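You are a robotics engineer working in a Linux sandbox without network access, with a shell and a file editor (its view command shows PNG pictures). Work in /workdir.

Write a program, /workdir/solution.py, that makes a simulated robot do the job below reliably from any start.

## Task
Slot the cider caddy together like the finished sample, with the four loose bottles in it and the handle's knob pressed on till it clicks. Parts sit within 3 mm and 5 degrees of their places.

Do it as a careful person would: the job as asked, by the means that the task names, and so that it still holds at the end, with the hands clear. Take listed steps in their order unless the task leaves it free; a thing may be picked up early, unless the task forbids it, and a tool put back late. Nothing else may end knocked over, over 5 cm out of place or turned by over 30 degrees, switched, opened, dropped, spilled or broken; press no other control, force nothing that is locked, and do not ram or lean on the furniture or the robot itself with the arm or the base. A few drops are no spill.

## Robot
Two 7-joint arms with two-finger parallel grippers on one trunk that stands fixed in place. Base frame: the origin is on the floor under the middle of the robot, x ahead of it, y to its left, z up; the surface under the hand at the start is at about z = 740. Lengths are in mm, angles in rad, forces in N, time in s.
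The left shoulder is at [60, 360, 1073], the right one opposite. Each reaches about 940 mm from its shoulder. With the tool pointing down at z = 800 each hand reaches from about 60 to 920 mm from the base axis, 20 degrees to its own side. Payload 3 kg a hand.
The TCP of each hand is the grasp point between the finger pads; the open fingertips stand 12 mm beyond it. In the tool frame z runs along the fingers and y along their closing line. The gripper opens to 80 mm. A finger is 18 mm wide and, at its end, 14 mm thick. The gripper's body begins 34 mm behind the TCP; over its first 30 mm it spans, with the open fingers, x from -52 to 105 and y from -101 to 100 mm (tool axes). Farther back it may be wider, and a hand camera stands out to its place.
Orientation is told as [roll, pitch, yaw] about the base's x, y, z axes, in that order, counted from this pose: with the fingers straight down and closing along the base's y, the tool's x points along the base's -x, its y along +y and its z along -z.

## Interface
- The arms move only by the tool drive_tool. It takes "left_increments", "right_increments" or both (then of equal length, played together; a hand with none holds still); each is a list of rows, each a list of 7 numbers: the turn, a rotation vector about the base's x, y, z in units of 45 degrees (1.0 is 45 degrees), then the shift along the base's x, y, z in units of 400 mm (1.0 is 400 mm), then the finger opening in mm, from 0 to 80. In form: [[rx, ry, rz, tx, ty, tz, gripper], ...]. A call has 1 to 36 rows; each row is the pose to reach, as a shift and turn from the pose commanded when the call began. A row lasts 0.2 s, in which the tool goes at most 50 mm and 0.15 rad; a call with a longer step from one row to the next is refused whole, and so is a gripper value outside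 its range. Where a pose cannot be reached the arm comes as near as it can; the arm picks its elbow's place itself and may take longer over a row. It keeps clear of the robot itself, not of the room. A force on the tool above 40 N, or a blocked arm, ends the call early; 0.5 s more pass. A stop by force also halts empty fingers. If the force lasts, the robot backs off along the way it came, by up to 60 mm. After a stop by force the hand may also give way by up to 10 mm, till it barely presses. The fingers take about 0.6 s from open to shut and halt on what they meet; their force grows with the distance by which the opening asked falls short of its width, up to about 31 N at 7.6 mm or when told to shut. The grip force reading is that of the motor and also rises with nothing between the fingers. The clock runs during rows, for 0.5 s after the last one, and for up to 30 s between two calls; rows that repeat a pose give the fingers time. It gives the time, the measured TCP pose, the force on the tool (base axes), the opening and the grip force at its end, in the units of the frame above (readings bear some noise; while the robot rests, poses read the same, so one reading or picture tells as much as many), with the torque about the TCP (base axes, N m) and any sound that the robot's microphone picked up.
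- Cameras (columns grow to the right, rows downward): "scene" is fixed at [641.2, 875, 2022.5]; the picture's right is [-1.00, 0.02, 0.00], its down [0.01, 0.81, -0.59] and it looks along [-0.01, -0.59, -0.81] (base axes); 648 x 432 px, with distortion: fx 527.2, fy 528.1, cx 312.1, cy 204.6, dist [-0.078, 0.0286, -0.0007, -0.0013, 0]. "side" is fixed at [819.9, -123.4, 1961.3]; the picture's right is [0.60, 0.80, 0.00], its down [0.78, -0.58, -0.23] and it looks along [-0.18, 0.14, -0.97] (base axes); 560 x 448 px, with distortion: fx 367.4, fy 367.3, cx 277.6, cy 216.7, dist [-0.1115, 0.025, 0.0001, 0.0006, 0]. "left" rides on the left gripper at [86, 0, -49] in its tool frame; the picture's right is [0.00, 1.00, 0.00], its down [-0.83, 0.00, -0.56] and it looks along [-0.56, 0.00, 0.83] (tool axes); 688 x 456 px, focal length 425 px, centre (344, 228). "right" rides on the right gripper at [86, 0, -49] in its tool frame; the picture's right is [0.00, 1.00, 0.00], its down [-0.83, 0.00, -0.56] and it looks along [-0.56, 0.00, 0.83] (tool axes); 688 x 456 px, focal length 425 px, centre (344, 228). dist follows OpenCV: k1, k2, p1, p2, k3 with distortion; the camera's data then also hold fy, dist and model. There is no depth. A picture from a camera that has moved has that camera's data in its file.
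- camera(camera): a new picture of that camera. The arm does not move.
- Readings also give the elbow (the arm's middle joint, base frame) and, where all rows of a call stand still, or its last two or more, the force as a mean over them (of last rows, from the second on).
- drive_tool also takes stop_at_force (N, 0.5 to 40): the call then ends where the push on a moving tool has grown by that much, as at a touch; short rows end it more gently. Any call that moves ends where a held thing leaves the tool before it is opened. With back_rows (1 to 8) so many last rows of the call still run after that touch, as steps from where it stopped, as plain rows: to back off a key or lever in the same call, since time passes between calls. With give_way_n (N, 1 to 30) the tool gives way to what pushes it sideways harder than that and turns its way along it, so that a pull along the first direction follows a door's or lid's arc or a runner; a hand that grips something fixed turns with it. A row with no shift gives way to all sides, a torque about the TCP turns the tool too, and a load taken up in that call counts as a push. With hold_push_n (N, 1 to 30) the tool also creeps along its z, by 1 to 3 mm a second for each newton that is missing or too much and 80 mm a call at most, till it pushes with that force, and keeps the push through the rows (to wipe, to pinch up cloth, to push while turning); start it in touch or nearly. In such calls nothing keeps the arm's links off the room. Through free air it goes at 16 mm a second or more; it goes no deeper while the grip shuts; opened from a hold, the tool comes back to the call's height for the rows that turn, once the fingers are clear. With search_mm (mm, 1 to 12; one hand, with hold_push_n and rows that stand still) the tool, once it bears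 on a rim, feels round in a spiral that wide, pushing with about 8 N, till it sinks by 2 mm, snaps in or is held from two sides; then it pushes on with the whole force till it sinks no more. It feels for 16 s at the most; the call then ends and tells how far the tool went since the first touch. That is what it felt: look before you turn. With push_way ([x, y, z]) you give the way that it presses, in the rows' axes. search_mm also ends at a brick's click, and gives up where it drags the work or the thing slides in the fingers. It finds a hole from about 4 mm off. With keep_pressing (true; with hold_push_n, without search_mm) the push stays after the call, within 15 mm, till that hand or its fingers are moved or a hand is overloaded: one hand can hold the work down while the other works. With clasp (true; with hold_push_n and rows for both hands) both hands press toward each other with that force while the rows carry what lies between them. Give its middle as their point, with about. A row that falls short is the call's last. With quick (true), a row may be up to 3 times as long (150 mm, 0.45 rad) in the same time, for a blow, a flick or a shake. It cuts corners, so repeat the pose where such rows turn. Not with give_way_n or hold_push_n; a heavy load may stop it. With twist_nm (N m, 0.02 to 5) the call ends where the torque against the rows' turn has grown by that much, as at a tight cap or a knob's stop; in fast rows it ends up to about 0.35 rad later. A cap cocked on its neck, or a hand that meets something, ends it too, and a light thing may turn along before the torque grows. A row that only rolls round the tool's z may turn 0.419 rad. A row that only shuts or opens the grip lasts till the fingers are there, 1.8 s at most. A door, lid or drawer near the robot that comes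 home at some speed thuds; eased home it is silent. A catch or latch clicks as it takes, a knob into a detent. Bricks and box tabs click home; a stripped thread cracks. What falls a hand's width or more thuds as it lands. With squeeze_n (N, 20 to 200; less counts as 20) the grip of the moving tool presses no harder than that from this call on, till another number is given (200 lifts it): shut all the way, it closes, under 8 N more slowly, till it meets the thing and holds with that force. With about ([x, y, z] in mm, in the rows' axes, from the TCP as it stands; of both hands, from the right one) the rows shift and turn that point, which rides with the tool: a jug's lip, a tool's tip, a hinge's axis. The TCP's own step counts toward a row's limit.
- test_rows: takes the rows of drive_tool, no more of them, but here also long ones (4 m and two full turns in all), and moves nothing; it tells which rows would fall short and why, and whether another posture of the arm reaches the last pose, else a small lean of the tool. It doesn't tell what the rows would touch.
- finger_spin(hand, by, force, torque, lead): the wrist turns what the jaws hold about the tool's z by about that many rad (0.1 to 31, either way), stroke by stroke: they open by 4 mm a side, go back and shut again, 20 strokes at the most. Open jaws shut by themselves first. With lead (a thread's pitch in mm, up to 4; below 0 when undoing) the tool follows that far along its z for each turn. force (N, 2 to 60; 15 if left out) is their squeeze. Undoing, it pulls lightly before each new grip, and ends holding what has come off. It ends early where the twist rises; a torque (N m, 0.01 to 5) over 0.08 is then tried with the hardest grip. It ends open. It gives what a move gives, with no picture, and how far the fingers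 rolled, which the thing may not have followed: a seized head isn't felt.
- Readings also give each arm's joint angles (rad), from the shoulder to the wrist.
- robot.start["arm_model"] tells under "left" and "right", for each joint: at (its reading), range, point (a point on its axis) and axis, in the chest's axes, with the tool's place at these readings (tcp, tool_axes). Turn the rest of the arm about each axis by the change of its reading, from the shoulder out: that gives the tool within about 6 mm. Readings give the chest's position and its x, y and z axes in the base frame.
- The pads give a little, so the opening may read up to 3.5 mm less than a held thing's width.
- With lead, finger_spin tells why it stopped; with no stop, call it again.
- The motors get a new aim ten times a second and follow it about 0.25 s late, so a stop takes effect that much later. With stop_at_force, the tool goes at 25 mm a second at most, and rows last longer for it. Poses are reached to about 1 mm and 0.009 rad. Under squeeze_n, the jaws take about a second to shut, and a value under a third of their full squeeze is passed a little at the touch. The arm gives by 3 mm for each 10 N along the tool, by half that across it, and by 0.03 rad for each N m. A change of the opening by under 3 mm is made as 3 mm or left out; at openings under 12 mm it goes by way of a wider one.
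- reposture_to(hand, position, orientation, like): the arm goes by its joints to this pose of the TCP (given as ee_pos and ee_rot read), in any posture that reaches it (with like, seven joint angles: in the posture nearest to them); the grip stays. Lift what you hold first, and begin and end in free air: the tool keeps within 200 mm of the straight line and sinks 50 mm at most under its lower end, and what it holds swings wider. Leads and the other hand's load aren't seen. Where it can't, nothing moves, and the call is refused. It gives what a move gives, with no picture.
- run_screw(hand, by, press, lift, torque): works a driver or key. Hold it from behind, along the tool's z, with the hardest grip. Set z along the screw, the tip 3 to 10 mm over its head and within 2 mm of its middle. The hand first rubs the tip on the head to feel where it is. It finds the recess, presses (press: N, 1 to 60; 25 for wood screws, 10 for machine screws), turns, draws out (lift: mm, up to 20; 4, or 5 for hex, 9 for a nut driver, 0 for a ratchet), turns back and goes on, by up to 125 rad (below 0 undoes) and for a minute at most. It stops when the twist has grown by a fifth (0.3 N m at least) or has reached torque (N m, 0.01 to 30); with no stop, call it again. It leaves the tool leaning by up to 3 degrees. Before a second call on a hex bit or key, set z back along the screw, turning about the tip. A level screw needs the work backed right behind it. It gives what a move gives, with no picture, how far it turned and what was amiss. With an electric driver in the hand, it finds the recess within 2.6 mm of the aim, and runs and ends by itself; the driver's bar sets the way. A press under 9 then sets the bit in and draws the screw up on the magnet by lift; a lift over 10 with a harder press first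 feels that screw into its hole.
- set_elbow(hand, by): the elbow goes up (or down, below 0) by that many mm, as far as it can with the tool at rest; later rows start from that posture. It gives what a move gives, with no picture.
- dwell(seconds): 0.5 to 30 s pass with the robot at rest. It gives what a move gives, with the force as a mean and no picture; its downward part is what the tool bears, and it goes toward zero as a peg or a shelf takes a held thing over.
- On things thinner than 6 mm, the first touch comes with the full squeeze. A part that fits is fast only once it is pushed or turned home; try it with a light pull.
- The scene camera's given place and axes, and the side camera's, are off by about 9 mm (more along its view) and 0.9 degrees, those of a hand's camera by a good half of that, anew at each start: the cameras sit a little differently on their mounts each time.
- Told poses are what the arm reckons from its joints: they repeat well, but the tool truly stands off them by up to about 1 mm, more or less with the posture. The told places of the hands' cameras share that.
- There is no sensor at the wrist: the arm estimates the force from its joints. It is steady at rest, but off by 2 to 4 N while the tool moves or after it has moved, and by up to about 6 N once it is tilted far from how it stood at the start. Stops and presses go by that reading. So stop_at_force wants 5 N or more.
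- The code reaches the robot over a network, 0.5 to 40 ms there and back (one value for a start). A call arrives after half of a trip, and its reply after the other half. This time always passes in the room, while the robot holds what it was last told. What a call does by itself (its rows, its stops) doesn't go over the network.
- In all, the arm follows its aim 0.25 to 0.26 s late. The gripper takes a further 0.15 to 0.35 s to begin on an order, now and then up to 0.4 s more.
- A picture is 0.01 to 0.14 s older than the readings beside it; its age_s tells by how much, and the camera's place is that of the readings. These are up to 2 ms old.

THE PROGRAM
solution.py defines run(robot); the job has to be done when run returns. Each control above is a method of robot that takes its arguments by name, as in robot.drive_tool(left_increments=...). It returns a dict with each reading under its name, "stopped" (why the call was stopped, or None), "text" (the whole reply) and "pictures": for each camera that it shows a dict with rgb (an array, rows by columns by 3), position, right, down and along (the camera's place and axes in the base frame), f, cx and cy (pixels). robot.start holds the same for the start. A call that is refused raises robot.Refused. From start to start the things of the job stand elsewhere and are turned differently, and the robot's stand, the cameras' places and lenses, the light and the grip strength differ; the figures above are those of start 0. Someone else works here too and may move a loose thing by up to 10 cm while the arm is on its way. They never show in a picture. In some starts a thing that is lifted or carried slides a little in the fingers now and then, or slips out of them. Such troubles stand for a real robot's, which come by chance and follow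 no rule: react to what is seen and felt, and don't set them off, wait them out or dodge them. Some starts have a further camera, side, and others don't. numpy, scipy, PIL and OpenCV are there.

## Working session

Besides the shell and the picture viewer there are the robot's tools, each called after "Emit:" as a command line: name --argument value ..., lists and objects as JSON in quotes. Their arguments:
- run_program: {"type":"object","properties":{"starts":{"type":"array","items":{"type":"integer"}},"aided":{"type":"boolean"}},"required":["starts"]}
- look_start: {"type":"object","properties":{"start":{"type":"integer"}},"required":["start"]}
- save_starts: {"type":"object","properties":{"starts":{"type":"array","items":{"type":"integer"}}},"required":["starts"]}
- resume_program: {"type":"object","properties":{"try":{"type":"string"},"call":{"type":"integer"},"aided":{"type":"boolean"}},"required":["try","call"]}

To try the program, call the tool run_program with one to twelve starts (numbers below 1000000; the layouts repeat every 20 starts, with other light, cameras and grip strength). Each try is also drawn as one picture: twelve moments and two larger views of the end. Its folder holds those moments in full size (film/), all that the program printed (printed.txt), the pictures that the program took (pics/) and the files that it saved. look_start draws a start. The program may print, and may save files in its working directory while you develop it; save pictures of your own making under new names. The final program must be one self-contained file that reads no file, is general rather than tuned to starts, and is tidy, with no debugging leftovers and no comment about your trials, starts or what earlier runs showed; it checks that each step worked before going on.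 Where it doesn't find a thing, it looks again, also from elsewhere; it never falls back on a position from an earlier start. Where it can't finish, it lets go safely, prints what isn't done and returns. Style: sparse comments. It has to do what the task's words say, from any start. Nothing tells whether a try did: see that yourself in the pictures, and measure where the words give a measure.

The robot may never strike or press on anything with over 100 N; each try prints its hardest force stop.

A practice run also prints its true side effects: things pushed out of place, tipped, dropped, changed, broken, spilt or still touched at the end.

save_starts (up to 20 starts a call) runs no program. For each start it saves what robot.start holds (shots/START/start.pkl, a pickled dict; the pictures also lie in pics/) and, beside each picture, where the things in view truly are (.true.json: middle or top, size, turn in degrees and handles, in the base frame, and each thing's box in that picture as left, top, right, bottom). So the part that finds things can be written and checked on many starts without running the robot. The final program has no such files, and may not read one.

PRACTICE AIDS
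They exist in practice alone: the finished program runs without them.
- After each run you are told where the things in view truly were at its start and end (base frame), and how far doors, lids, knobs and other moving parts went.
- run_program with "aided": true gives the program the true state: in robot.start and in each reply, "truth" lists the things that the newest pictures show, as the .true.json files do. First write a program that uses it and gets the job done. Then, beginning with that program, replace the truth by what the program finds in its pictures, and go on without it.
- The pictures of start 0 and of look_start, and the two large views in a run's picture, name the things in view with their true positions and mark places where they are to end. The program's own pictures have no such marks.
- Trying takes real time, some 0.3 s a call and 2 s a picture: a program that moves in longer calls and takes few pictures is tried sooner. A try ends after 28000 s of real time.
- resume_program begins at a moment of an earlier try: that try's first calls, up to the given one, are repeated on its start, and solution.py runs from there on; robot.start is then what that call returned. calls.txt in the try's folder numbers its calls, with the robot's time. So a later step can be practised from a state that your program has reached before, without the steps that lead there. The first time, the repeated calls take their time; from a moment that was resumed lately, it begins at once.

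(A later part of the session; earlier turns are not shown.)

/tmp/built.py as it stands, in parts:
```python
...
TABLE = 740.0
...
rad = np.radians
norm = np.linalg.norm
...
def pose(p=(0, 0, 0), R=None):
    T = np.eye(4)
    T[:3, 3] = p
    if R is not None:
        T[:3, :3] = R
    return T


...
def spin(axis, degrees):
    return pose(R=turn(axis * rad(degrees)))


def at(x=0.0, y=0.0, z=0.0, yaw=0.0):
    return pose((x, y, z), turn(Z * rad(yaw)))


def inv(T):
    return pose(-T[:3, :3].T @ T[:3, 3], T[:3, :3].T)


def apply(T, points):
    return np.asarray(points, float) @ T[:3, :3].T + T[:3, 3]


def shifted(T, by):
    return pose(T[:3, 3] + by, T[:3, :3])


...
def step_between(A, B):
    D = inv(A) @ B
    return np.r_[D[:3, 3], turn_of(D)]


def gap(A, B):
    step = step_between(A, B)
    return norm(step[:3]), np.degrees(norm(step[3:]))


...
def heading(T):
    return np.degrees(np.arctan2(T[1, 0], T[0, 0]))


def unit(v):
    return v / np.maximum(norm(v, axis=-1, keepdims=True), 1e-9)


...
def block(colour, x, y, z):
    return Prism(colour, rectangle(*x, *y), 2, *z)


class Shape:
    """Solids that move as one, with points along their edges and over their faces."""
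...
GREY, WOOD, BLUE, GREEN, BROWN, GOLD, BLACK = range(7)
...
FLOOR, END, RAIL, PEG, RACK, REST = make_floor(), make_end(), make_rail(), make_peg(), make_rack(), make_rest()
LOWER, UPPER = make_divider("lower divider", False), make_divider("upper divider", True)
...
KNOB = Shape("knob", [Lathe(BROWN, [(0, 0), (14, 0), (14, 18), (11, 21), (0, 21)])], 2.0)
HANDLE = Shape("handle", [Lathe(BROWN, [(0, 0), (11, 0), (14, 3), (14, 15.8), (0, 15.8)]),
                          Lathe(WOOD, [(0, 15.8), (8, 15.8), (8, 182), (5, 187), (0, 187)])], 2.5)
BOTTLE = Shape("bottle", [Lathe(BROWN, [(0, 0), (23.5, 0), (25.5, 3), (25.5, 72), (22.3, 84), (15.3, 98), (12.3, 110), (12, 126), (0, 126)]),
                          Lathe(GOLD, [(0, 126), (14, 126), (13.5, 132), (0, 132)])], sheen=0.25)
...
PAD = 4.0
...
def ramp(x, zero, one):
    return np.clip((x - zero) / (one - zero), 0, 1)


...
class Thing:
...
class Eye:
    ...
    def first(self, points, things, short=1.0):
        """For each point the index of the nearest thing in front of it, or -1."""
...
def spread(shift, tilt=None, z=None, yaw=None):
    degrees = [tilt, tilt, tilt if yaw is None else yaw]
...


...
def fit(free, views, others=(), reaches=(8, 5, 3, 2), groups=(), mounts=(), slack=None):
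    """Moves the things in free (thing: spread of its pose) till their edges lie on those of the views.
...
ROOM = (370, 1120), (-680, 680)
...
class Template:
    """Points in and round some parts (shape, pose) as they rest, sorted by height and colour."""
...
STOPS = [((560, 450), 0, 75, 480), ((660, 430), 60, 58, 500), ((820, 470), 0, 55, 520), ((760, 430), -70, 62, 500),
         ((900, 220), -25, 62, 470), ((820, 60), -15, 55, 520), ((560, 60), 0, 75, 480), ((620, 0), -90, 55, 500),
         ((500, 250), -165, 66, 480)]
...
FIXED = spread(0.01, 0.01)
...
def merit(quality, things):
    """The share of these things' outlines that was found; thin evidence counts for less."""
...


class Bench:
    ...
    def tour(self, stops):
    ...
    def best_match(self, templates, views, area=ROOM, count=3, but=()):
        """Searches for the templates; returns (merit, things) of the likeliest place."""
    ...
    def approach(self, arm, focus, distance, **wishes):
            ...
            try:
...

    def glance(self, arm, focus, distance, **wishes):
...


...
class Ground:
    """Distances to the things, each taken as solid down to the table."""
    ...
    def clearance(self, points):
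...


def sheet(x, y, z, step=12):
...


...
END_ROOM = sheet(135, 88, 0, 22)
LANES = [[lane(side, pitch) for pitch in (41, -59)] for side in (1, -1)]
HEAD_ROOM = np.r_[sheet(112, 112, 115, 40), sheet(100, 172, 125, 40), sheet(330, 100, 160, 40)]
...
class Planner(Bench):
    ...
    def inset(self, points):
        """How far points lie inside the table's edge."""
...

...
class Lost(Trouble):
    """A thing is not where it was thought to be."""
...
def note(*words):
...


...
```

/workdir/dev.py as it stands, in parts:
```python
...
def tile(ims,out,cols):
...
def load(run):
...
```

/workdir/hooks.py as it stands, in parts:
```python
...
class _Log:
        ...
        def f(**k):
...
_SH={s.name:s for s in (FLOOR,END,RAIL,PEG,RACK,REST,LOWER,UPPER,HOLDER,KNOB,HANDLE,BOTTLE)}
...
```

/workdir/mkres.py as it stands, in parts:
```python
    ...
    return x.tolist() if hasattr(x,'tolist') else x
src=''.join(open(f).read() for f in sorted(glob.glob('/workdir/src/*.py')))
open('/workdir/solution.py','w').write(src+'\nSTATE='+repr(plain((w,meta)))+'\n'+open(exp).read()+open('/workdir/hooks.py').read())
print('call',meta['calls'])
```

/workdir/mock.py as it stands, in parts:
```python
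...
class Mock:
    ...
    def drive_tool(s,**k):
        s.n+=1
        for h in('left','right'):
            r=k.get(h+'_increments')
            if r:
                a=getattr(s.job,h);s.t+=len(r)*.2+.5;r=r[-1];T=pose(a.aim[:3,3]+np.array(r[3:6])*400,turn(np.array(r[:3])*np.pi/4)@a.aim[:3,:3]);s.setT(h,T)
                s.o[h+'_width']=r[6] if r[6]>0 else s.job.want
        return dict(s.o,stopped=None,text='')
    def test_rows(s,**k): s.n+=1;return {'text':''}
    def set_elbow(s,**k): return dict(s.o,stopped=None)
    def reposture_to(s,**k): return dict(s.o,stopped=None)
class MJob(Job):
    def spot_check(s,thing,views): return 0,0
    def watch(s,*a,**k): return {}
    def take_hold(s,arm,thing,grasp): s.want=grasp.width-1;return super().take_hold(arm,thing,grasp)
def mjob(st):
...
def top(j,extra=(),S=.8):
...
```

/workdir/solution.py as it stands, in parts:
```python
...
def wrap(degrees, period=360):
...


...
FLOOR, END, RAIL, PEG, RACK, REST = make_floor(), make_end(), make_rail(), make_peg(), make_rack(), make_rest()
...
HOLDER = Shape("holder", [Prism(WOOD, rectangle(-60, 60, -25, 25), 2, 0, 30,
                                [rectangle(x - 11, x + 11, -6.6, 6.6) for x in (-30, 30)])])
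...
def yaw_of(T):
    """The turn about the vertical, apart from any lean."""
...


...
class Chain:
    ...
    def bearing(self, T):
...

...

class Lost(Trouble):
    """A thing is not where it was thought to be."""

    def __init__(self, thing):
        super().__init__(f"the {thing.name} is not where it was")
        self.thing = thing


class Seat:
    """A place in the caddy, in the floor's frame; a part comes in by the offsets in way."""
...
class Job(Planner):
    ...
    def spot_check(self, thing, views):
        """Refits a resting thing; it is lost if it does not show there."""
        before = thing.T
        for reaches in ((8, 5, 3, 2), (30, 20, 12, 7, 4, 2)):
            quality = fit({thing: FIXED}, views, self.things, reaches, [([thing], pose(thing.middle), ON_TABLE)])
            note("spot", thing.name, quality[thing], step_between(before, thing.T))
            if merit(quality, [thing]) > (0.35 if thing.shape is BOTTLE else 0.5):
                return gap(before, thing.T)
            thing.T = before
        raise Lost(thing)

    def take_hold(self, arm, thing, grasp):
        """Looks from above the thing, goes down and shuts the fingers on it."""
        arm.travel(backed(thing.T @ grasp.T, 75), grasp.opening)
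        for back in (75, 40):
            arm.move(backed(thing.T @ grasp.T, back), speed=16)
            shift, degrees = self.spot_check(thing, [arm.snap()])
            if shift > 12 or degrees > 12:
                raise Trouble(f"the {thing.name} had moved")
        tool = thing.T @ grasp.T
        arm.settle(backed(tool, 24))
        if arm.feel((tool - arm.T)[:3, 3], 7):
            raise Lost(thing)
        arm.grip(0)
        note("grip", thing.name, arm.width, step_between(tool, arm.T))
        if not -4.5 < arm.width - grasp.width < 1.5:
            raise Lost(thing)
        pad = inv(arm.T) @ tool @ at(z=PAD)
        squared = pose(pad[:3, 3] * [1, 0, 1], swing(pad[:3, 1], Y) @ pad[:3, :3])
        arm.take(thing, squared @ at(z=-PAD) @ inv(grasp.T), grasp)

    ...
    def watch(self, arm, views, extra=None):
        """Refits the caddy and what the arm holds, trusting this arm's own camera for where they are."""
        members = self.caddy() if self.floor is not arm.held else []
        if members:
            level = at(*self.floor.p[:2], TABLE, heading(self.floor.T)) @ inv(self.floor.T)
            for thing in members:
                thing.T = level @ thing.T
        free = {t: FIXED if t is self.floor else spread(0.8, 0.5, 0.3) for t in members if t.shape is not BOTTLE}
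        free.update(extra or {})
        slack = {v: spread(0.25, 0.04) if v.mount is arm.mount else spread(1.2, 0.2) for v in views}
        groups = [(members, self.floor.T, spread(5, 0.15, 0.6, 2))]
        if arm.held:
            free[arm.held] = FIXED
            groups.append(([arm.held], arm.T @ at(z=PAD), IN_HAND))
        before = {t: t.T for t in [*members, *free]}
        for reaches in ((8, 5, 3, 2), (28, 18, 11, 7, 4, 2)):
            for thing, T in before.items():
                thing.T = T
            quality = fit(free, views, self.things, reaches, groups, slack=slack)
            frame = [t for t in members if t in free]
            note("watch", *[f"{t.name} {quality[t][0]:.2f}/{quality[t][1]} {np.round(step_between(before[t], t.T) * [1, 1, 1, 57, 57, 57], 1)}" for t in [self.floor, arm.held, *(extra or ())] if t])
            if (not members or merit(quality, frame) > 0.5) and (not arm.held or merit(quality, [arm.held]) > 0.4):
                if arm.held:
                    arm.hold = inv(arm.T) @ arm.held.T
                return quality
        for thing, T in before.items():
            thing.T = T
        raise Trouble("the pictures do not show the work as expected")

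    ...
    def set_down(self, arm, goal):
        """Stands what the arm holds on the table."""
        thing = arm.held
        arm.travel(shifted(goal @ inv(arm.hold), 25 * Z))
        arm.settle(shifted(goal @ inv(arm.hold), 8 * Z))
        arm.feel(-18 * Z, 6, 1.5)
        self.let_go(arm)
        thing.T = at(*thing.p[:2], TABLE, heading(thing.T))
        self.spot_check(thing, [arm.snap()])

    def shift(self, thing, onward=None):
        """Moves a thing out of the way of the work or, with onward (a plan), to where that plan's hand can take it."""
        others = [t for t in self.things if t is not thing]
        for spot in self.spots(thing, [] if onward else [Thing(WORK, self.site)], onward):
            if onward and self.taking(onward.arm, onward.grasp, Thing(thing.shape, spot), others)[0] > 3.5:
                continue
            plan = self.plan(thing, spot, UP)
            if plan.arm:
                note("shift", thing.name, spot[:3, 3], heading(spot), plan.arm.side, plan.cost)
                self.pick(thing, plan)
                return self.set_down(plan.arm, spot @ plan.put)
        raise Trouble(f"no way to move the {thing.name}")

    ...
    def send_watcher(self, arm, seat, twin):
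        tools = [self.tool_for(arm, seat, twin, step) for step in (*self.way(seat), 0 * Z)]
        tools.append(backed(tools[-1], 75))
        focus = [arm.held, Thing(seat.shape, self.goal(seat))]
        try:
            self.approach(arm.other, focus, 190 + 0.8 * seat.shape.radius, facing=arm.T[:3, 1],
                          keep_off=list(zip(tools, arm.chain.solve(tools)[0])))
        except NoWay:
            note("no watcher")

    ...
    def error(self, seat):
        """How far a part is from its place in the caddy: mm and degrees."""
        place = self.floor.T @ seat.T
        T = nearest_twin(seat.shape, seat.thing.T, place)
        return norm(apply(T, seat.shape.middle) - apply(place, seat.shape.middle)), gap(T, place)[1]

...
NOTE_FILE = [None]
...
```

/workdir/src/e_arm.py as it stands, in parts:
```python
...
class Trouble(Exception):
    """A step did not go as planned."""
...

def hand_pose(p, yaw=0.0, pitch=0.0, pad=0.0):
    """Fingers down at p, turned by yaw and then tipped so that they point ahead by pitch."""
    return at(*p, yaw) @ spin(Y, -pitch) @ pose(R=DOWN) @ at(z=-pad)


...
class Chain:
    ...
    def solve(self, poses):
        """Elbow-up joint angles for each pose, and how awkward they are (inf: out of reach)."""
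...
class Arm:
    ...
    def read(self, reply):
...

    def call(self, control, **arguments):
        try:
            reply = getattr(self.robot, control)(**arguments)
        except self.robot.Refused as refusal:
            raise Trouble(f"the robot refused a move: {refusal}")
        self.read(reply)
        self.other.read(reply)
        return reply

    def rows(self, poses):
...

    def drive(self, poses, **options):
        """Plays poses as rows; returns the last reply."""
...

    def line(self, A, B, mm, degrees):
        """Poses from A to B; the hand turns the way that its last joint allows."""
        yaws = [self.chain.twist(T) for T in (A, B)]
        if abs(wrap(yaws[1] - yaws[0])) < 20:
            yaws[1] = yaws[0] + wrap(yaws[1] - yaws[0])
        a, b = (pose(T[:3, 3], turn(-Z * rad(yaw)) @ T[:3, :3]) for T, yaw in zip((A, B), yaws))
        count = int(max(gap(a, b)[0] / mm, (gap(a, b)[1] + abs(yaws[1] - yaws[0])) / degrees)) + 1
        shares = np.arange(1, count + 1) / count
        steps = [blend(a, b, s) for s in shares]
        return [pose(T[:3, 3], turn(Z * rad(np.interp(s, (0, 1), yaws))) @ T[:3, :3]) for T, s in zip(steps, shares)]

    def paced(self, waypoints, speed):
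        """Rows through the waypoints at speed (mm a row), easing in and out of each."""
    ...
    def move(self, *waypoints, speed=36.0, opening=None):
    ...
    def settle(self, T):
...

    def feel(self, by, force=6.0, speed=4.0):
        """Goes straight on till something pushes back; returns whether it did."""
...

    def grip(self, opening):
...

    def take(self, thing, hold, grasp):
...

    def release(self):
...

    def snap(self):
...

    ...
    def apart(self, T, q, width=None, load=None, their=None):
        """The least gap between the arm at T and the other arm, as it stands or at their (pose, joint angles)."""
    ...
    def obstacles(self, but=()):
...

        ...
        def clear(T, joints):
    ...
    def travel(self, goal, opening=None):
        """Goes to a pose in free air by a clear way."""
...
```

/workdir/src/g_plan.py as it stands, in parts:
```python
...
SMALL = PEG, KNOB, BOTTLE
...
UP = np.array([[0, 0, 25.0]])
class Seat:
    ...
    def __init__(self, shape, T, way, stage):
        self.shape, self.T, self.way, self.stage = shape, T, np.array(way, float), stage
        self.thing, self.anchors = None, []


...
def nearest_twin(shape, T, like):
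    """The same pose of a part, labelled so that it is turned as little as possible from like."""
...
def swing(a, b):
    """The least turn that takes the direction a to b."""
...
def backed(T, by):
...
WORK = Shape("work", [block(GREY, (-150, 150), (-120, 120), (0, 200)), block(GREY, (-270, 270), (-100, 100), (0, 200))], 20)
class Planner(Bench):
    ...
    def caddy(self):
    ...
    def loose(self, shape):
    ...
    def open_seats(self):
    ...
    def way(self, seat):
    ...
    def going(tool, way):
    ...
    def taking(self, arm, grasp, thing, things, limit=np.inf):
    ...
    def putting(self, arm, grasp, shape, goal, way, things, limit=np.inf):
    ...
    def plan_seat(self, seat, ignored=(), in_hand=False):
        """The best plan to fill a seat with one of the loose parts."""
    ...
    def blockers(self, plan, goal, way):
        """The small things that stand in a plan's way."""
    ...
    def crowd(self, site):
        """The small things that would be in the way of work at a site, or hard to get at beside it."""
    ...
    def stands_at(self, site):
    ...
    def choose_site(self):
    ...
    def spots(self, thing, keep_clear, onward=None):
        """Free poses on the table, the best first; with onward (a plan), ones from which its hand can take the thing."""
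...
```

```bash
cd /workdir && python3 - <<'E'
p='src/e_arm.py';s=open(p).read()
s=s.replace('''def hand_pose(p, yaw''','''class Lost(Trouble):
    """A thing is not where it was thought to be."""

    def __init__(self, thing, what="is not where it was"):
        super().__init__(f"the {thing.name} {what}")
        self.thing = thing


def hand_pose(p, yaw''',1)
s=s.replace('''        self.read(reply)
        self.other.read(reply)
        return reply
''','''        for arm in (self, self.other):
            arm.read(reply)
        for arm in (self, self.other):
            if arm.held and (arm.width < arm.grasp.width - 6 or f"({arm.side} hand): the held thing left" in reply["text"]):
                thing, arm.held = arm.held, None
                self.aim, self.other.aim = self.T, self.other.T
                raise Lost(thing, "slipped out of the fingers")
        return reply
''')
open(p,'w').write(s)
E
cat > src/h_job.py <<'E'


# ---------------------------------------------------------------- handling

ON_TABLE = spread(8, 0.6, 0.5, 5)
IN_HAND = np.r_[5, 0.5, 5, rad([0.9, 5, 0.7])]
PLAY = {END: np.r_[0.6, 0.6, 0.3, rad([1.2, 0.2, 0.5])], HANDLE: spread(0.6, 0.3, 2.5), KNOB: spread(0.8, 0.5, 2.5), FLOOR: FIXED}
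NEAR, FAR = (8, 5, 3, 2), (30, 20, 12, 7, 4, 2)


def laid(shape, T, height=0.0):
    return shifted(T, Z * (height - apply(T, shape.points)[:, 2].min()))


def lies(shape):
    """The ways in which a part may come to rest, the likeliest first."""
    flat = spin(X, 90)
    turns = {FLOOR: [at()], HANDLE: [spin(X, 92)], BOTTLE: [at(), flat], KNOB: [at(), flat, spin(X, 180)],
             PEG: [at(), flat, spin(Y, 90), spin(X, 180)]}.get(shape, [at(), flat])
    return [laid(shape, shifted(T, -apply(T, shape.middle))) for T in turns]


def shows(quality, thing):
    return merit(quality, [thing]) > (0.33 if thing.shape is BOTTLE else 0.48)


class Handler(Planner):
    def park(self, *arms):
        for arm in arms:
            try:
                arm.park()
            except NoWay:
                arm.other.park()
                arm.park()

    def spot_check(self, thing, views):
        """Refits a resting thing; it is lost if it does not show there."""
        before = thing.T
        for reaches in (NEAR, FAR):
            quality = fit({thing: spread(0.3, 0.4)}, views, self.things, reaches, [([thing], pose(thing.middle), ON_TABLE)])
            note("spot", thing.name, quality[thing], step_between(before, thing.T))
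            if shows(quality, thing):
                return gap(before, nearest_twin(thing.shape, thing.T, before))
            thing.T = before
        raise Lost(thing)

    def take_hold(self, plan):
        """Looks at the thing from above, goes down and shuts the fingers on it."""
        arm, thing, grasp = plan.arm, plan.thing, plan.grasp
        self.park(arm.other)
        thing.T = thing.T @ plan.taken
        arm.travel(backed(thing.T @ grasp.T, 75), grasp.opening)
        for back in (75, 40):
            if back < 75:
                arm.move(backed(thing.T @ grasp.T, back), speed=16)
            before = thing.T
            shift, degrees = self.spot_check(thing, [arm.snap()])
            thing.T = nearest_twin(thing.shape, thing.T, before)
            if shift > 10 or degrees > 12:
                raise Trouble(f"the {thing.name} had moved")
        tool = thing.T @ grasp.T
        arm.settle(backed(tool, 24))
        if arm.feel((tool - arm.T)[:3, 3], 7):
            raise Lost(thing)
        arm.grip(0)
        note("grip", thing.name, arm.width, step_between(tool, arm.T))
        if not -4.5 < arm.width - grasp.width < 1.5:
            arm.grip(grasp.opening)
            raise Lost(thing)
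        pad = inv(arm.T) @ tool @ at(z=PAD)
        squared = pose(pad[:3, 3] * [1, 0, 1], swing(pad[:3, 1], Y) @ pad[:3, :3])
        arm.take(thing, squared @ at(z=-PAD) @ inv(grasp.T), grasp)

    def pick(self, plan):
        self.take_hold(plan)
        plan.arm.move(shifted(plan.arm.T, 40 * Z), speed=10)

    def watch(self, arm, views, extra=None, caddy=True):
        """Refits the caddy and what the arm holds, trusting this arm's own camera for where they are."""
        members = self.caddy() if caddy else []
        level = at(*self.floor.p[:2], TABLE, heading(self.floor.T)) @ inv(self.floor.T)
        for thing in members:
            thing.T = level @ thing.T
        free = {t: PLAY.get(t.shape, spread(0.8, 0.5, 0.3)) for t in members if t.shape is not BOTTLE}
        frame = list(free)
        free.update(extra or {})
        slack = {v: spread(0.25, 0.04) if v.mount is arm.mount else spread(1.2, 0.2) for v in views}
        groups = [(members, self.floor.T, spread(5, 0.15, 0.6, 2))]
        if arm.held:
            free[arm.held] = FIXED
            groups.append(([arm.held], arm.T @ at(z=PAD), IN_HAND))
        before = {t: t.T for t in [*members, *free]}
        for reaches, swung in [(NEAR, 0), (FAR, 0)] + [(FAR, a) for a in (15, -15, 35, -35) if arm.held]:
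            if arm.held:
                arm.held.T = arm.T @ at(z=PAD) @ spin(Y, swung) @ at(z=-PAD) @ arm.hold
            quality = fit(free, views, self.things, reaches, groups, slack=slack)
            note("watch", "%.2f" % merit(quality, frame), *[f"{t.name} {quality[t][0]:.2f}/{quality[t][1]} {np.round(step_between(before[t], t.T) * [1, 1, 1, 57, 57, 57], 1)}" for t in [*members[:1], arm.held, *(extra or ())] if t])
            found = not members or merit(quality, frame) > 0.5
            if found and (not arm.held or shows(quality, arm.held)):
                if arm.held:
                    arm.hold = inv(arm.T) @ arm.held.T
                return quality
            for thing, T in before.items():
                thing.T = T
        raise Trouble(f"the {arm.held.name} does not show in the hand") if found else Lost(self.floor)

    def let_go(self, arm):
        arm.release()
        arm.move(shifted(arm.T, 40 * Z), speed=8)

    def send_watcher(self, arm, goal, tools):
        """Brings the other hand's camera to where it sees the held part and its goal, clear of these poses of the hand."""
        focus = [arm.held, Thing(arm.held.shape, goal)]
        try:
            self.approach(arm.other, focus, 190 + 0.8 * arm.held.shape.radius, facing=arm.T[:3, 1],
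                          keep_off=list(zip(tools, arm.chain.solve(tools)[0])))
        except NoWay:
            note("no watcher")

    def set_down(self, arm, goal):
        """Stands what the arm holds on the table."""
        thing = arm.held
        arm.travel(shifted(goal @ inv(arm.hold), 25 * Z))
        self.send_watcher(arm, goal, self.going(goal @ inv(arm.hold), UP))
        self.watch(arm, [arm.snap(), arm.other.snap()], caddy=False)
        arm.settle(shifted(goal @ inv(arm.hold), 8 * Z))
        if not arm.feel(-16 * Z, 6, 1.5):
            note("no touch")
        self.let_go(arm)
        thing.T = shifted(goal, (thing.p - goal[:3, 3]) * [1, 1, 0])
        self.spot_check(thing, [arm.snap(), arm.other.snap()])

    def shift(self, thing, onward=None):
        """Moves a thing out of the way of the work or, with onward (a plan), to where that plan's hand can take it."""
        others = [t for t in self.things if t is not thing]
        for spot in self.spots(thing, [] if onward else [Thing(WORK, self.site)], onward):
            if onward and self.taking(onward.arm, onward.grasp, Thing(thing.shape, spot), others)[0] + onward.cost > 8.5:
                continue
            plan = self.plan(thing, spot, UP, limit=12)
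            if plan.arm:
                note("shift", thing.name, spot[:3, 3], heading(spot), plan.arm.side, plan.cost)
                self.pick(plan)
                self.set_down(plan.arm, spot @ plan.put)
                return True
        return False

    def look_about(self, point):
        """Pictures from several sides of the table round a point."""
        patch = [Thing(PATCH, at(*point[:2], TABLE + 15))]
        views = []
        for arm in sorted(self.arms, key=lambda arm: -arm.sign * point[1]):
            self.park(arm.other)
            for _ in range(3 - len(views)):
                try:
                    views.append(self.glance(arm, patch, 370, unlike=views))
                except NoWay:
                    break
            if len(views) == 3:
                break
        return views

    def relocate(self, thing):
        """Finds a thing again that was moved or has fallen; the floor is sought with all that stands on it."""
        members = self.caddy() if thing is self.floor else [thing]
        if len(members) > 1:
            templates = [Template([(t.shape, inv(thing.T) @ t.T) for t in members], 360, 20)]
        else:
            templates = [Template([(thing.shape, T)], 360, play=spread(1, 2)) for T in lies(thing.shape)]
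        centre = thing.middle
        views = self.look_about(centre)
        for area in ([(c - 190, c + 190) for c in centre[:2]], ROOM):
            if area is ROOM:
                views += self.tour(STOPS)
            share, found = self.best_match(templates, views, area, 5, members)
            note("relocate", thing.name, share, found and found[0].T)
            if share > (0.33 if thing.shape is BOTTLE else 0.48):
                for member, match in zip(members, found):
                    member.T = match.T
                return
        raise Stuck(f"the {thing.name} cannot be found")


PATCH = Shape("patch", [block(GREY, (-90, 90), (-90, 90), (0, 20))], 20)


# ---------------------------------------------------------------- the job

class Stuck(Exception):
    """The job cannot go on."""


ASIDE = [(0, 0), (0, 0), (0.8, 0), (-0.8, 0), (0, 1), (0, -1), (1.6, 0), (-1.6, 0)]


class Job(Handler):
    def error(self, seat):
        """How far a part is from its place in the caddy: mm and degrees."""
        place = self.floor.T @ seat.T
        T = nearest_twin(seat.shape, seat.thing.T, place)
        return norm(apply(T, seat.shape.middle) - apply(place, seat.shape.middle)), gap(T, place)[1]

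    def short(self, seat, thing, step=0 * Z):
        """How far a part still has to go in to get to this offset from its place."""
        return (thing.p - self.goal(seat)[:3, 3] - step) @ unit(self.way(seat)[-1] * [1, 1, seat.shape is not END])

    def sits(self, seat):
        shift, degrees = self.error(seat)
        pegged = any(s.thing for s in self.seats if s.shape is PEG)
        return shift < 2.2 and degrees < 2.5 and (seat.shape is not END or pegged or self.short(seat, seat.thing) < 1.0)

    def lay_floor(self):
        """Clears a site for the work and puts the floor there."""
        for thing in self.crowd(self.site):
            if self.shift(thing):
                return
        plan = self.plan(self.floor, self.site, UP, limit=20)
        if not self.stands_at(self.site):
            if not plan.arm:
                raise Stuck("no way to move the caddy's floor")
            self.pick(plan)
            return self.set_down(plan.arm, self.site @ plan.put)
        self.floor.T = nearest_twin(FLOOR, self.floor.T, self.site)
        self.laid = True

    def tool_for(self, arm, seat, twin, step):
        return shifted(self.goal(seat) @ twin, step) @ inv(arm.hold)

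    def look(self, arm):
        self.watch(arm, [arm.snap(), arm.other.snap()])

    def line_up(self, arm, seat, twin, step):
        """Brings the held part to an offset from its place, by what both cameras have just shown."""
        for _ in range(3):
            tool = self.tool_for(arm, seat, twin, step)
            shift, degrees = gap(arm.held.T, tool @ arm.hold)
            arm.settle(tool)
            if shift < 2 and degrees < 1:
                return
            self.look(arm)

    def push_home(self, arm, seat, twin, aside=0 * Z):
        """Takes the held part the last of its way; returns whether it got there."""
        if seat.shape is KNOB:
            return self.press(arm, seat, twin)
        inward = -unit(self.way(seat)[-1] * [1, 1, seat.shape is not END])
        if seat.shape is END and arm.held.p[2] > TABLE + 3:
            arm.feel(-11 * Z, 6, 1.0)
            note("touch", arm.held.p, arm.force)
            arm.settle(shifted(arm.T, 0.2 * Z))
        extra, within = {END: (2.5, 0.9), HANDLE: (0.0, 1.5)}.get(seat.shape, (1.0, 2.0))
        for _ in range(2):
            home = (self.tool_for(arm, seat, twin, aside) - arm.T)[:3, 3] * [1, 1, seat.shape is not END]
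            stopped = arm.feel(home + extra * inward, 7, 2.5)
            self.look(arm)
            short = self.short(seat, arm.held)
            note("pushed", stopped, arm.force, short)
            if short < within or short > 6:
                break
        return short < within

    def insert(self, arm, seat, twin):
        """Takes the held part in from its first station; where it catches, draws it back and tries a little aside."""
        station, asides = 0, list(ASIDE)
        self.look(arm)
        while asides:
            aside = self.floor.T[:3, :3] @ np.roll([*asides[0], 0], int(seat.shape in (END, HANDLE, KNOB)))
            self.line_up(arm, seat, twin, self.way(seat)[station] + aside)
            if station == len(seat.way) - 1:
                if self.push_home(arm, seat, twin, aside):
                    return
            else:
                step = self.way(seat)[station + 1]
                arm.feel((self.tool_for(arm, seat, twin, step + aside) - arm.T)[:3, 3], 7)
                self.look(arm)
                if self.short(seat, arm.held, step) < 4:
                    station += 1
                    continue
            note("caught", station)
            asides.pop(0)
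            arm.move(shifted(arm.T, -self.short(seat, arm.held, self.way(seat)[station]) * unit(self.way(seat)[-1] * [1, 1, seat.shape is not END])), speed=5)
            self.look(arm)
        for step in self.way(seat)[station::-1]:
            arm.move(self.tool_for(arm, seat, twin, step), speed=6)
        raise Trouble(f"the {seat.shape.name} does not go in")

    def back_up(self, arm, handle, keep_off):
        """Sets the shut fingers against the handle's head."""
        out = -handle.T[:3, 2]
        tools = [hand_pose(handle.p + 10.3 * out, heading(self.floor.T) + yaw, 0, PAD) for yaw in (0, 180)]
        q, awkward = arm.chain.solve(tools)
        cost = awkward + [5 * ramp(arm.apart(T, joints, 0, their=keep_off), 50, 10) for T, joints in zip(tools, q)]
        tool = tools[np.argmin(cost)]
        arm.travel(shifted(tool, 14 * out + 45 * Z), 0)
        arm.move(shifted(tool, 14 * out), speed=10)
        self.watch(arm, [arm.snap()])
        arm.settle(shifted(tool, out * ((handle.p - tool[:3, 3]) @ out + 14)))
        arm.move(shifted(arm.aim, out * ((handle.p - arm.T[:3, 3]) @ out + 10.3)), speed=2)

    def press(self, arm, seat, twin):
        """Presses the knob on with the other hand behind the handle; returns whether it clicked."""
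        other, handle, tool = arm.other, seat.anchors[0].thing, self.tool_for(arm, seat, twin, 0 * Z)
        inward = -handle.T[:3, 2]
        self.back_up(other, handle, (tool, arm.chain.solve([tool])[0][0]))
        stand, idle = other.T[:3, 3], (other.force - arm.force) @ inward / 2
        clicked = "click" in arm.drive(arm.paced([shifted(tool, -8 * inward)], 2), stop_at_force=8)["text"]
        for _ in range(45):
            push, yielded = (other.force - arm.force) @ inward / 2 - idle, (other.T[:3, 3] - stand) @ inward
            note("press", round(push, 1), round(yielded, 1), round(self.short(seat, arm.held), 1), arm.force, other.force, arm.width)
            if clicked or push > 31 or self.short(seat, arm.held) < -9:
                break
            reply = arm.drive_both(shifted(arm.aim, (1.0 if yielded < 1.5 else 0.4) * inward), shifted(other.aim, -np.clip(0.3 + 0.5 * yielded, 0, 1) * inward))
            clicked = "click" in reply["text"]
            if clicked: note(reply["text"][-200:])
        arm.drive_both(arm.T, shifted(other.T, 0.5 * inward))
        other.move(shifted(other.T, 12 * inward), speed=4)
        other.move(shifted(other.T, 45 * Z), speed=12)
        self.clicked = clicked
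        self.send_watcher(arm, self.goal(seat), self.going(tool, self.way(seat)))
        return clicked

    def leave(self, arm, seat):
        """Lets go of a part in its place and measures how it sits."""
        thing = arm.held
        self.let_go(arm)
        seat.thing = thing
        thing.T = nearest_twin(seat.shape, thing.T, self.goal(seat))
        quality = self.watch(arm, [arm.snap(), arm.other.snap()], {thing: spread(3, 2, 2)})
        if not shows(quality, thing):
            seat.thing = None
            raise Lost(thing)
        note("placed", thing.name, self.error(seat), step_between(self.floor.T @ seat.T, thing.T) * [1, 1, 1, 57, 57, 57])

    def fill(self, seat, plan):
        arm = plan.arm
        note("fill", plan.thing.name, arm.side, round(plan.cost, 1), plan.grasp.T[:3, 3], plan.grasp.T[:3, 2])
        self.pick(plan)
        arm.travel(self.tool_for(arm, seat, plan.put, self.way(seat)[0]))
        self.send_watcher(arm, self.goal(seat), self.going(self.tool_for(arm, seat, plan.put, 0 * Z), self.way(seat)))
        self.insert(arm, seat, plan.put)
        self.leave(arm, seat)

    def correct(self, seat):
        """Takes hold of a part that sits askew and eases it into place."""
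        seat.corrections += 1
        plan = self.plan(seat.thing, self.goal(seat), [], limit=14)
        note("correct", seat.thing.name, self.error(seat), plan.cost)
        if not plan.arm:
            return
        arm, twin = plan.arm, inv(self.goal(seat)) @ nearest_twin(seat.shape, self.goal(seat), seat.thing.T @ plan.taken)
        self.take_hold(plan)
        thing, seat.thing = seat.thing, None
        try:
            self.send_watcher(arm, self.goal(seat), self.going(arm.T, []))
            self.look(arm)
            arm.settle(self.tool_for(arm, seat, twin, 1.5 * Z * (seat.shape is BOTTLE)))
            self.push_home(arm, seat, twin)
            self.leave(arm, seat)
        finally:
            if arm.held:
                self.let_go(arm)
                seat.thing = thing

    def inspect(self):
        """Measures every part of the caddy from four sides."""
        views = []
        for arm in self.arms:
            self.park(arm.other)
            for _ in range(2):
                try:
                    views.append(self.glance(arm, self.caddy(), 300, unlike=views))
                except NoWay:
                    break
        self.watch(self.right, views, {t: spread(3, 1, 1) if t.shape is BOTTLE else 2 * PLAY.get(t.shape, spread(0.8, 0.5, 0.3)) for t in self.caddy()})
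        self.inspected = len(self.caddy())
        note("inspect", *[f"{s.shape.name} {self.error(s)[0]:.1f}/{self.error(s)[1]:.1f}" for s in self.seats if s.thing])

    def prepare(self, seat):
        """Makes room for the next part or brings it within better reach; returns whether anything was done."""
        small = self.small()
        for in_hand in (False, True):
            plan = self.plan_seat(seat, small, in_hand)
            if plan.arm:
                if any(self.shift(t) for t in self.blockers(plan, self.goal(seat), self.way(seat))):
                    return True
                if in_hand and seat.shape in SMALL:
                    return any(self.shift(t, plan) for t in self.loose(seat.shape))
        return False

    def advance(self):
        """Does the next step; returns False when none is left."""
        if not self.laid:
            self.lay_floor()
            return True
        seats = self.open_seats()
        if (not seats or seats[0].shape is HANDLE) and self.inspected != len(self.caddy()):
            self.inspect()
        for seat in self.seats:
            if seat.thing and seat.corrections < 2 and not self.sits(seat):
                self.correct(seat)
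                self.inspected = 0
                return True
        for seat in seats:
            plan = self.plan_seat(seat)
            if plan.arm:
                self.fill(seat, plan)
                return True
        if seats and not any(self.prepare(seat) for seat in seats):
            raise Stuck(f"no way to bring the {seats[0].shape.name} to its place")
        return bool(seats)

    def free_hands(self):
        """Puts down what the hands hold and lifts them clear."""
        for arm in self.arms:
            if arm.held:
                thing = arm.held
                things = arm.obstacles()
                for spot in self.spots(thing, [Thing(WORK, self.site)]):
                    goal = spot @ lies(thing.shape)[0]
                    twin = self.putting(arm, arm.grasp, thing.shape, goal, UP, things)[1]
                    if twin is not None:
                        self.set_down(arm, goal @ twin)
                        break
                else:
                    raise Stuck(f"no place to put the {thing.name} down")
            elif arm.T[2, 3] < TABLE + 240:
                arm.feel(50 * Z, 10, 5)

    def build(self):
        self.floor = self.loose(FLOOR)[0]
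        self.site = self.choose_site()
        self.laid, self.inspected, self.clicked = False, 0, False
        missing, troubled = [], False
        for _ in range(70):
            try:
                if troubled:
                    self.free_hands()
                    while missing:
                        self.relocate(missing[-1])
                        missing.pop()
                    troubled = False
                if not self.advance():
                    return
            except Trouble as trouble:
                print(trouble)
                note("TROUBLE", trouble)
                troubled = True
                if isinstance(trouble, Lost) and trouble.thing not in missing:
                    missing.append(trouble.thing)
                self.setbacks += 1
                if self.setbacks > 12:
                    break
        raise Stuck("too many setbacks")

    setbacks = 0
E
python3 - <<'E'
p='/workdir/src/e_arm.py';s=open(p).read()
s=s.replace('''    def line(self, A, B, mm''','''    def drive_both(self, mine, theirs):
        goals = {self: mine, self.other: theirs}
        reply = self.call("drive_tool", **{arm.side + "_increments": arm.rows([T] * 3) for arm, T in goals.items()})
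        for arm, T in goals.items():
            arm.aim = arm.T if reply["stopped"] else T
        return reply

    def line(self, A, B, mm''',1)
open(p,'w').write(s)
p='/workdir/src/g_plan.py';s=open(p).read()
s=s.replace("self.thing, self.anchors = None, []","self.thing, self.anchors, self.corrections = None, [], 0")
open(p,'w').write(s)
p='/workdir/mock.py';s=open(p).read()
s=s.replace("def take_hold(s,arm,thing,grasp): s.want=grasp.width-1;return super().take_hold(arm,thing,grasp)","def take_hold(s,plan): s.want=plan.grasp.width-1;return super().take_hold(plan)\n    def sits(s,seat): return True")
s=s.replace("def watch(s,*a,**k): return {}","def watch(s,*a,**k): return {t:(1,100) for t in s.things}")
s=s.replace("return dict(s.o,stopped=None,text='')","return dict(s.o,stopped=None,text='click')").replace("dict(s.o,stopped=None)","dict(s.o,stopped=None,text='')")
s=s.replace("a=getattr(s.job,h);","a=getattr(s.job,h);").replace("r[6] if r[6]>0 else s.job.want","r[6] if r[6]>0 else s.job.want*(a.held is not None or a.width>0 and a.opening==0 and np.abs(r[:6]).max()<1e-6)")
open(p,'w').write(s)
E
cat > t.py <<'E'
from mock import *
for s in map(int,sys.argv[1:]):
    j,r=mjob(s);t0=time.time()
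    print('=====',s)
    try: j.build()
    except (Trouble,Stuck) as e: print("FAIL",e,[f.name for f in traceback.extract_tb(e.__traceback__)])
    print('cpu %.0f'%(time.time()-t0),'calls',r.n,'t %.0f'%r.t)
    cv2.imwrite(f'v/m{s}.png',top(j))
E
cat > sum.sh <<'E'
grep -v -E "^(grip|touch|pushed|placed|no touch|press|inspect|click|site cost|watch|spot)" | awk '/^fill/{printf "%s:%s:%s ",substr($2,1,3),substr($3=="divider"?$4:$3,1,1),($3=="divider"?$5:$4);next}/^shift/{printf "[>%s %s %.1f] ",$2,substr($(NF-1),1,1),$NF;next}/^no watcher/{printf "(nw) ";next}/^=====/{printf "\n#%s ",$2;next}{print}' | cut -c1-420
E
(python3 t.py 0 > /tmp/m0.txt 2>&1 &  python3 t.py 13 > /tmp/m1.txt 2>&1; wait); cat /tmp/m0.txt /tmp/m1.txt | sh sum.sh
```

```text
#0 rehearsal [614. -16. 740.] 90.0 [0.   0.72 4.43 3.92 0.55 0.66 5.33 4.34 2.23 2.31 0.86 0.81 1.42 1.01 3.84 2.59]
[>knob r 5.4] [>bottle r 1.4] low:l:4.4 upp:r:3.9 end:l:0.6 end:r:0.7 rai:l:2.4 rai:r:2.6 [>peg r 2.9] peg:l:5.2 [>bottle r 1.4] [>bottle r 1.4] [>bottle r 1.4] [>bottle r 1.4] [>bottle r 1.4] [>bottle r 1.4] [>bottle r 1.4] [>bottle r 1.4] [>bottle r 1.4] [>bottle r 1.4] [>bottle r 1.4] [>bottle r 1.4] [>bottle r 1.4] [>bottle r 1.4] [>bottle r 1.4] [>bottle r 1.4] [>bottle r 1.4] [>bottle r 1.4] [>bottle r 1.4] [>b
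cpu 198 calls 1199 t 2086

#13 stuck at end
rehearsal [614.  56. 740.] 58.00000000000001 [ 0.    0.99  3.51  4.76  0.42 27.5 ]
stuck at end
rehearsal [614.  56. 740.] 58.00000000000001 [ 0.    0.99  3.51  4.76  0.42 27.5 ]
stuck at end
rehearsal [614.  56. 740.] 58.00000000000001 [ 0.    0.99  3.51  4.76  0.42 27.5 ]
stuck at end
rehearsal [614.  56. 740.] 58.00000000000001 [ 0.    0.99  3.51  4.76  0.42 27.5 ]
stuck at end
rehearsal [614.  56. 740.] 58.00000000000001 [ 0.    0.99  3.51  4.76  0.42 27.5 ]
stuck at peg
rehearsal [630.  48. 740.] 74.0 [ 0.    1.48  3.47  4.54  0.4   0.51  2.14  2.53 26.  ]
[>peg r 1.2] (nw) low:l:3.5 upp:r:4.8 end:l:0.4 FAIL no way to bring the end to its place ['<module>', 'build', 'advance']
cpu 42 calls 90 t 188
```

```bash
cd /workdir && cat > /tmp/a.py <<'E'
import sys; sys.path.insert(0,'/workdir')
from mock import *
ims=[]
for s in map(int,sys.argv[1:]):
    j,r=mjob(s);j.floor=j.loose(FLOOR)[0]
    fixed=[t for t in j.things if t not in j.caddy()+j.small()]
    early,late=(Ground([t for t in fixed if t in j.sample or t.shape not in gone]) for gone in((LOWER,UPPER),(LOWER,UPPER,END,RAIL)))
    print('#',s);ex=[]
    for yaw in range(0,180,10):
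        part=np.array([at(x,y,TABLE,yaw) for x in range(460,760,5) for y in range(-160,161,5)])
        placed=lambda points:points@part[:,:3,:3].transpose(0,2,1)+part[:,None,:3,3]
        room=early.clearance(placed(END_ROOM)).min(1);head=late.clearance(placed(HEAD_ROOM)).min(1);edge=j.inset(placed(sheet(135,88,0,170))).min(1)
        lanes=np.array([[late.clearance(placed(p)).min(1) for p in o] for o in LANES])
        m=np.min([room,edge,head+10,lanes.max(1).min(0)*2+1],0);k=np.argmax(m);k2=np.argmax(np.minimum(room,edge))
        print(yaw,part[k,:2,3],'room %.0f head %.0f edge %.0f'%(room[k],head[k],edge[k]),lanes[:,:,k].ravel().round(),'| ends only',part[k2,:2,3],np.minimum(room,edge)[k2].round(),lanes[:,:,k2].ravel().round())
    ims.append(top(j,S=.7))
tile(ims,'/workdir/v/a.png',2)
E
python3 /tmp/a.py 9 13
```

```text
# 9
0 [540.  40.] room 11 head 0 edge 13 [12.  0. 87. 80.] | ends only [585.  85.] 54.0 [ 0.  0. 87. 80.]
10 [555.  50.] room 28 head 0 edge 15 [ 6.  0. 58. 52.] | ends only [590.  75.] 45.0 [ 0.  0. 57. 42.]
20 [565.  70.] room 22 head 4 edge 16 [ 6.  0. 44. 33.] | ends only [580.  75.] 28.0 [ 0.  0. 45. 29.]
30 [565.  75.] room 12 head 4 edge 12 [18.  0. 40. 23.] | ends only [565.  75.] 12.0 [18.  0. 40. 23.]
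40 [565.  85.] room 11 head 0 edge 13 [ 0. 18. 40. 23.] | ends only [595.  60.] 13.0 [18.  0. 13. 17.]
50 [575.  80.] room 21 head 11 edge 29 [ 0. 11.  9. 19.] | ends only [575.  80.] 21.0 [ 0. 11.  9. 19.]
60 [550.  80.] room 17 head 38 edge 14 [0. 9. 4. 6.] | ends only [565.  90.] 22.0 [ 0.  4.  0. 11.]
70 [530.  75.] room 12 head 71 edge 9 [11. 28.  0.  4.] | ends only [540.  80.] 14.0 [ 4. 18.  0.  4.]
80 [525.  95.] room 13 head 90 edge 23 [ 0. 14.  0.  6.] | ends only [525.  85.] 20.0 [ 4. 13.  0.  4.]
90 [520.  95.] room 12 head 92 edge 40 [0. 6. 0. 6.] | ends only [505.  85.] 25.0 [0. 0. 0. 4.]
100 [520.  80.] room 16 head 81 edge 18 [ 0.  9.  0. 12.] | ends only [525.  85.] 20.0 [ 0.  4.  0. 12.]
110 [545.  95.] room 16 head 41 edge 24 [0. 9. 0. 7.] | ends only [565.  95.] 21.0 [0. 0. 0. 4.]
120 [575. 100.] room 17 head 34 edge 39 [0. 8. 4. 7.] | ends only [565.  85.] 23.0 [17. 22.  0.  0.]
130 [575.  95.] room 16 head 34 edge 29 [34. 22. 21. 18.] | ends only [575.  95.] 16.0 [34. 22. 21. 18.]
140 [610. 125.] room 11 head 0 edge 58 [23. 19.  4.  0.] | ends only [615. 105.] 18.0 [30. 28.  0.  0.]
150 [565. 100.] room 13 head 0 edge 12 [41. 32. 17.  0.] | ends only [615.  90.] 23.0 [45. 26.  0.  0.]
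160 [560. 100.] room 32 head 4 edge 11 [57. 55.  6.  0.] | ends only [605.  85.] 34.0 [49. 34.  0.  0.]
170 [555.  60.] room 14 head 0 edge 15 [107. 104.   6.   0.] | ends only [600.  90.] 50.0 [61. 57.  0.  0.]
# 13
0 [590.  50.] room 16 head 0 edge 11 [41. 13. 89. 83.] | ends only [705.  55.] 17.0 [ 0.  0. 43. 28.]
10 [605.  35.] room 12 head 0 edge 13 [43.  4. 54. 46.] | ends only [630.  55.] 26.0 [13.  0. 46. 38.]
20 [605.  45.] room 4 head 0 edge 4 [38.  0. 43. 28.] | ends only [690.  55.] 16.0 [ 0.  0. 43. 25.]
30 [665.  35.] room 4 head 0 edge 60 [ 4.  0. 13. 15.] | ends only [665.  30.] 4.0 [ 0.  0. 13. 12.]
40 [ 605. -160.] room 0 head 43 edge 1 [ 4.  0. 62. 55.] | ends only [ 605. -160.] 0.0 [ 4.  0. 62. 55.]
50 [615.  55.] room 4 head 9 edge 17 [ 0.  8. 16.  9.] | ends only [615.  55.] 4.0 [ 0.  8. 16.  9.]
60 [610.  50.] room 4 head 23 edge 22 [0. 4. 0. 4.] | ends only [615.  55.] 8.0 [0. 4. 0. 0.]
70 [625.  45.] room 4 head 54 edge 52 [0. 4. 0. 0.] | ends only [625.  45.] 4.0 [0. 4. 0. 0.]
80 [ 555. -160.] room 0 head 154 edge 1 [ 50.  38. 101.  99.] | ends only [ 555. -160.] 0.0 [ 50.  38. 101.  99.]
90 [ 535. -160.] room 0 head 226 edge 3 [ 69.  63. 104. 102.] | ends only [ 535. -160.] 0.0 [ 69.  63. 104. 102.]
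100 [ 555. -160.] room 0 head 210 edge 1 [66. 59. 92. 85.] | ends only [ 555. -160.] 0.0 [66. 59. 92. 85.]
110 [ 575. -160.] room 0 head 199 edge 2 [60. 52. 66. 62.] | ends only [ 575. -160.] 0.0 [60. 52. 66. 62.]
120 [ 590. -160.] room 0 head 200 edge 2 [53. 45. 47. 40.] | ends only [ 590. -160.] 0.0 [53. 45. 47. 40.]
130 [ 600. -160.] room 0 head 206 edge 2 [47. 38. 40. 28.] | ends only [ 600. -160.] 0.0 [47. 38. 40. 28.]
140 [ 605. -160.] room 0 head 199 edge 1 [46. 32. 40. 20.] | ends only [ 605. -160.] 0.0 [46. 32. 40. 20.]
150 [ 605. -160.] room 0 head 187 edge 0 [47. 38. 28. 20.] | ends only [ 605. -160.] 0.0 [47. 38. 28. 20.]
160 [685.  75.] room 4 head 0 edge 84 [30. 21.  0.  0.] | ends only [690.  75.] 8.0 [28. 19.  0.  0.]
170 [600.  65.] room 4 head 0 edge 8 [61. 58. 40.  4.] | ends only [700.  65.] 14.0 [43. 25.  0.  0.]
```

View /workdir/v/a.png

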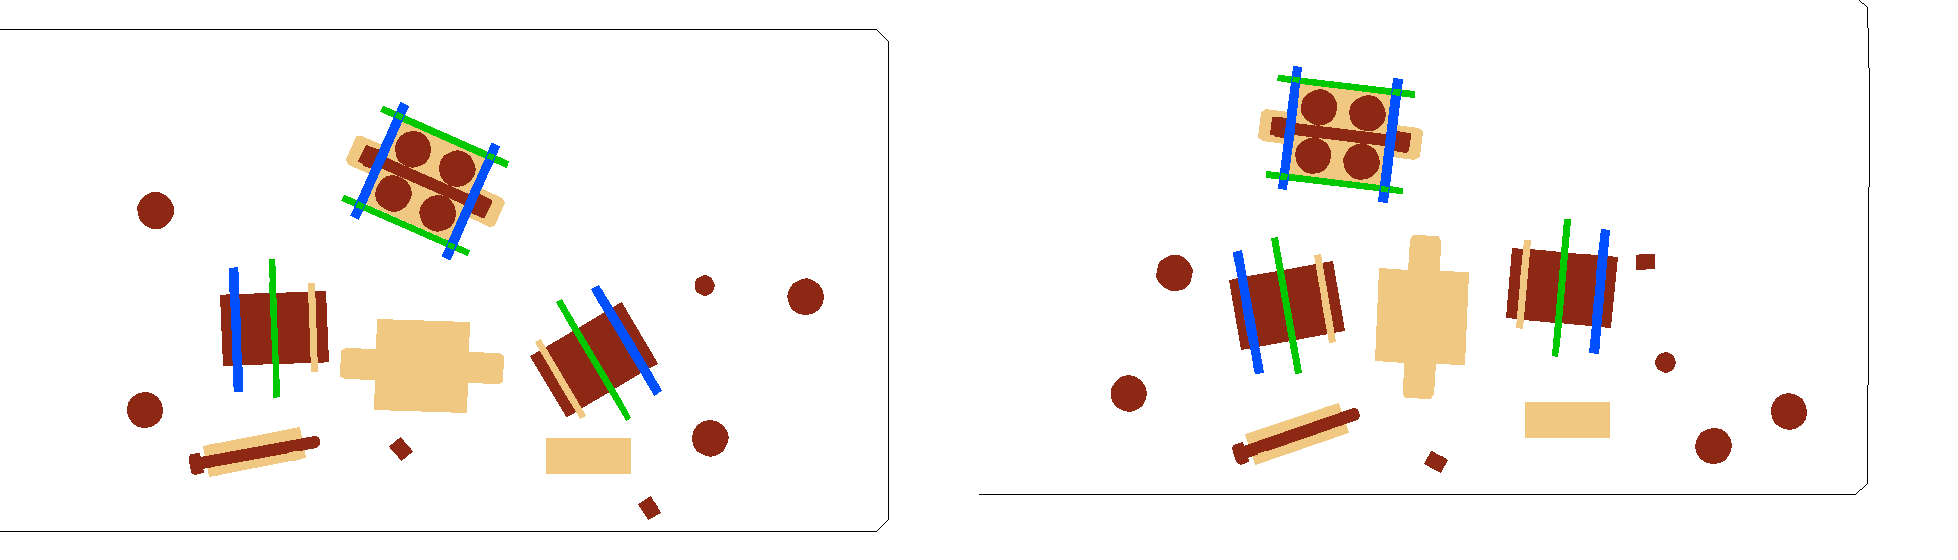

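```bash
cd /workdir && cat > e1.py <<'E'
def run(robot):
    NOTE_FILE[0]=open('notes.txt','w')
    b=Job(robot);th=[Thing(_SH[n],np.array(T)) for n,T in WORLD];b.things+=th
    for arm in b.arms: arm.move(shifted(arm.T, Z * max(0, 1100 - arm.T[2, 3])))
    b.park(*b.arms)
    for shape,arm,p in ((HOLDER,b.right,(0,0,22)),(REST,b.left,(55,0,18))):
        t=[t for t in th if t.shape is shape][0]
        T=t.T@hand_pose(p,0,0,PAD)
        if abs(wrap(yaw_of(T)-arm.chain.bearing(T)))>90: T=T@at(yaw=180)
        arm.travel(backed(T,60),75);arm.move(T,speed=6);arm.grip(0);print(arm.width,arm.force)
        print(arm.feel(np.array([-20.,0,0]),12,2),arm.force,arm.T[:3,3]-T[:3,3]);arm.snap()
        arm.grip(75);arm.move(backed(arm.T,80));arm.snap();arm.park()
    t=[t for t in th if t.shape is RACK and t.p[1]<0][0];arm=b.right
    T=t.T@hand_pose((-68,-28,16),0,0,PAD)
    if abs(wrap(yaw_of(T)-arm.chain.bearing(T)))>90: T=t.T@hand_pose((68,-28,16),180,0,PAD)
    T=hand_pose(T[:3,3],yaw_of(T)+90,0)@at()
    print(arm.room(T,th,0))
E
python3 - <<'E'
import pickle,glob
w=pickle.load(open('/workdir/worlds/13.pkl','rb'))
src=''.join(open(f).read() for f in sorted(glob.glob('/workdir/src/*.py')))
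open('/workdir/solution.py','w').write(src+'\nWORLD='+repr([(n,T.tolist()) for n,T in w[0]])+'\n'+open('/workdir/e1.py').read()+open('/workdir/hooks.py').read())
E
```

```text
(no output)
```

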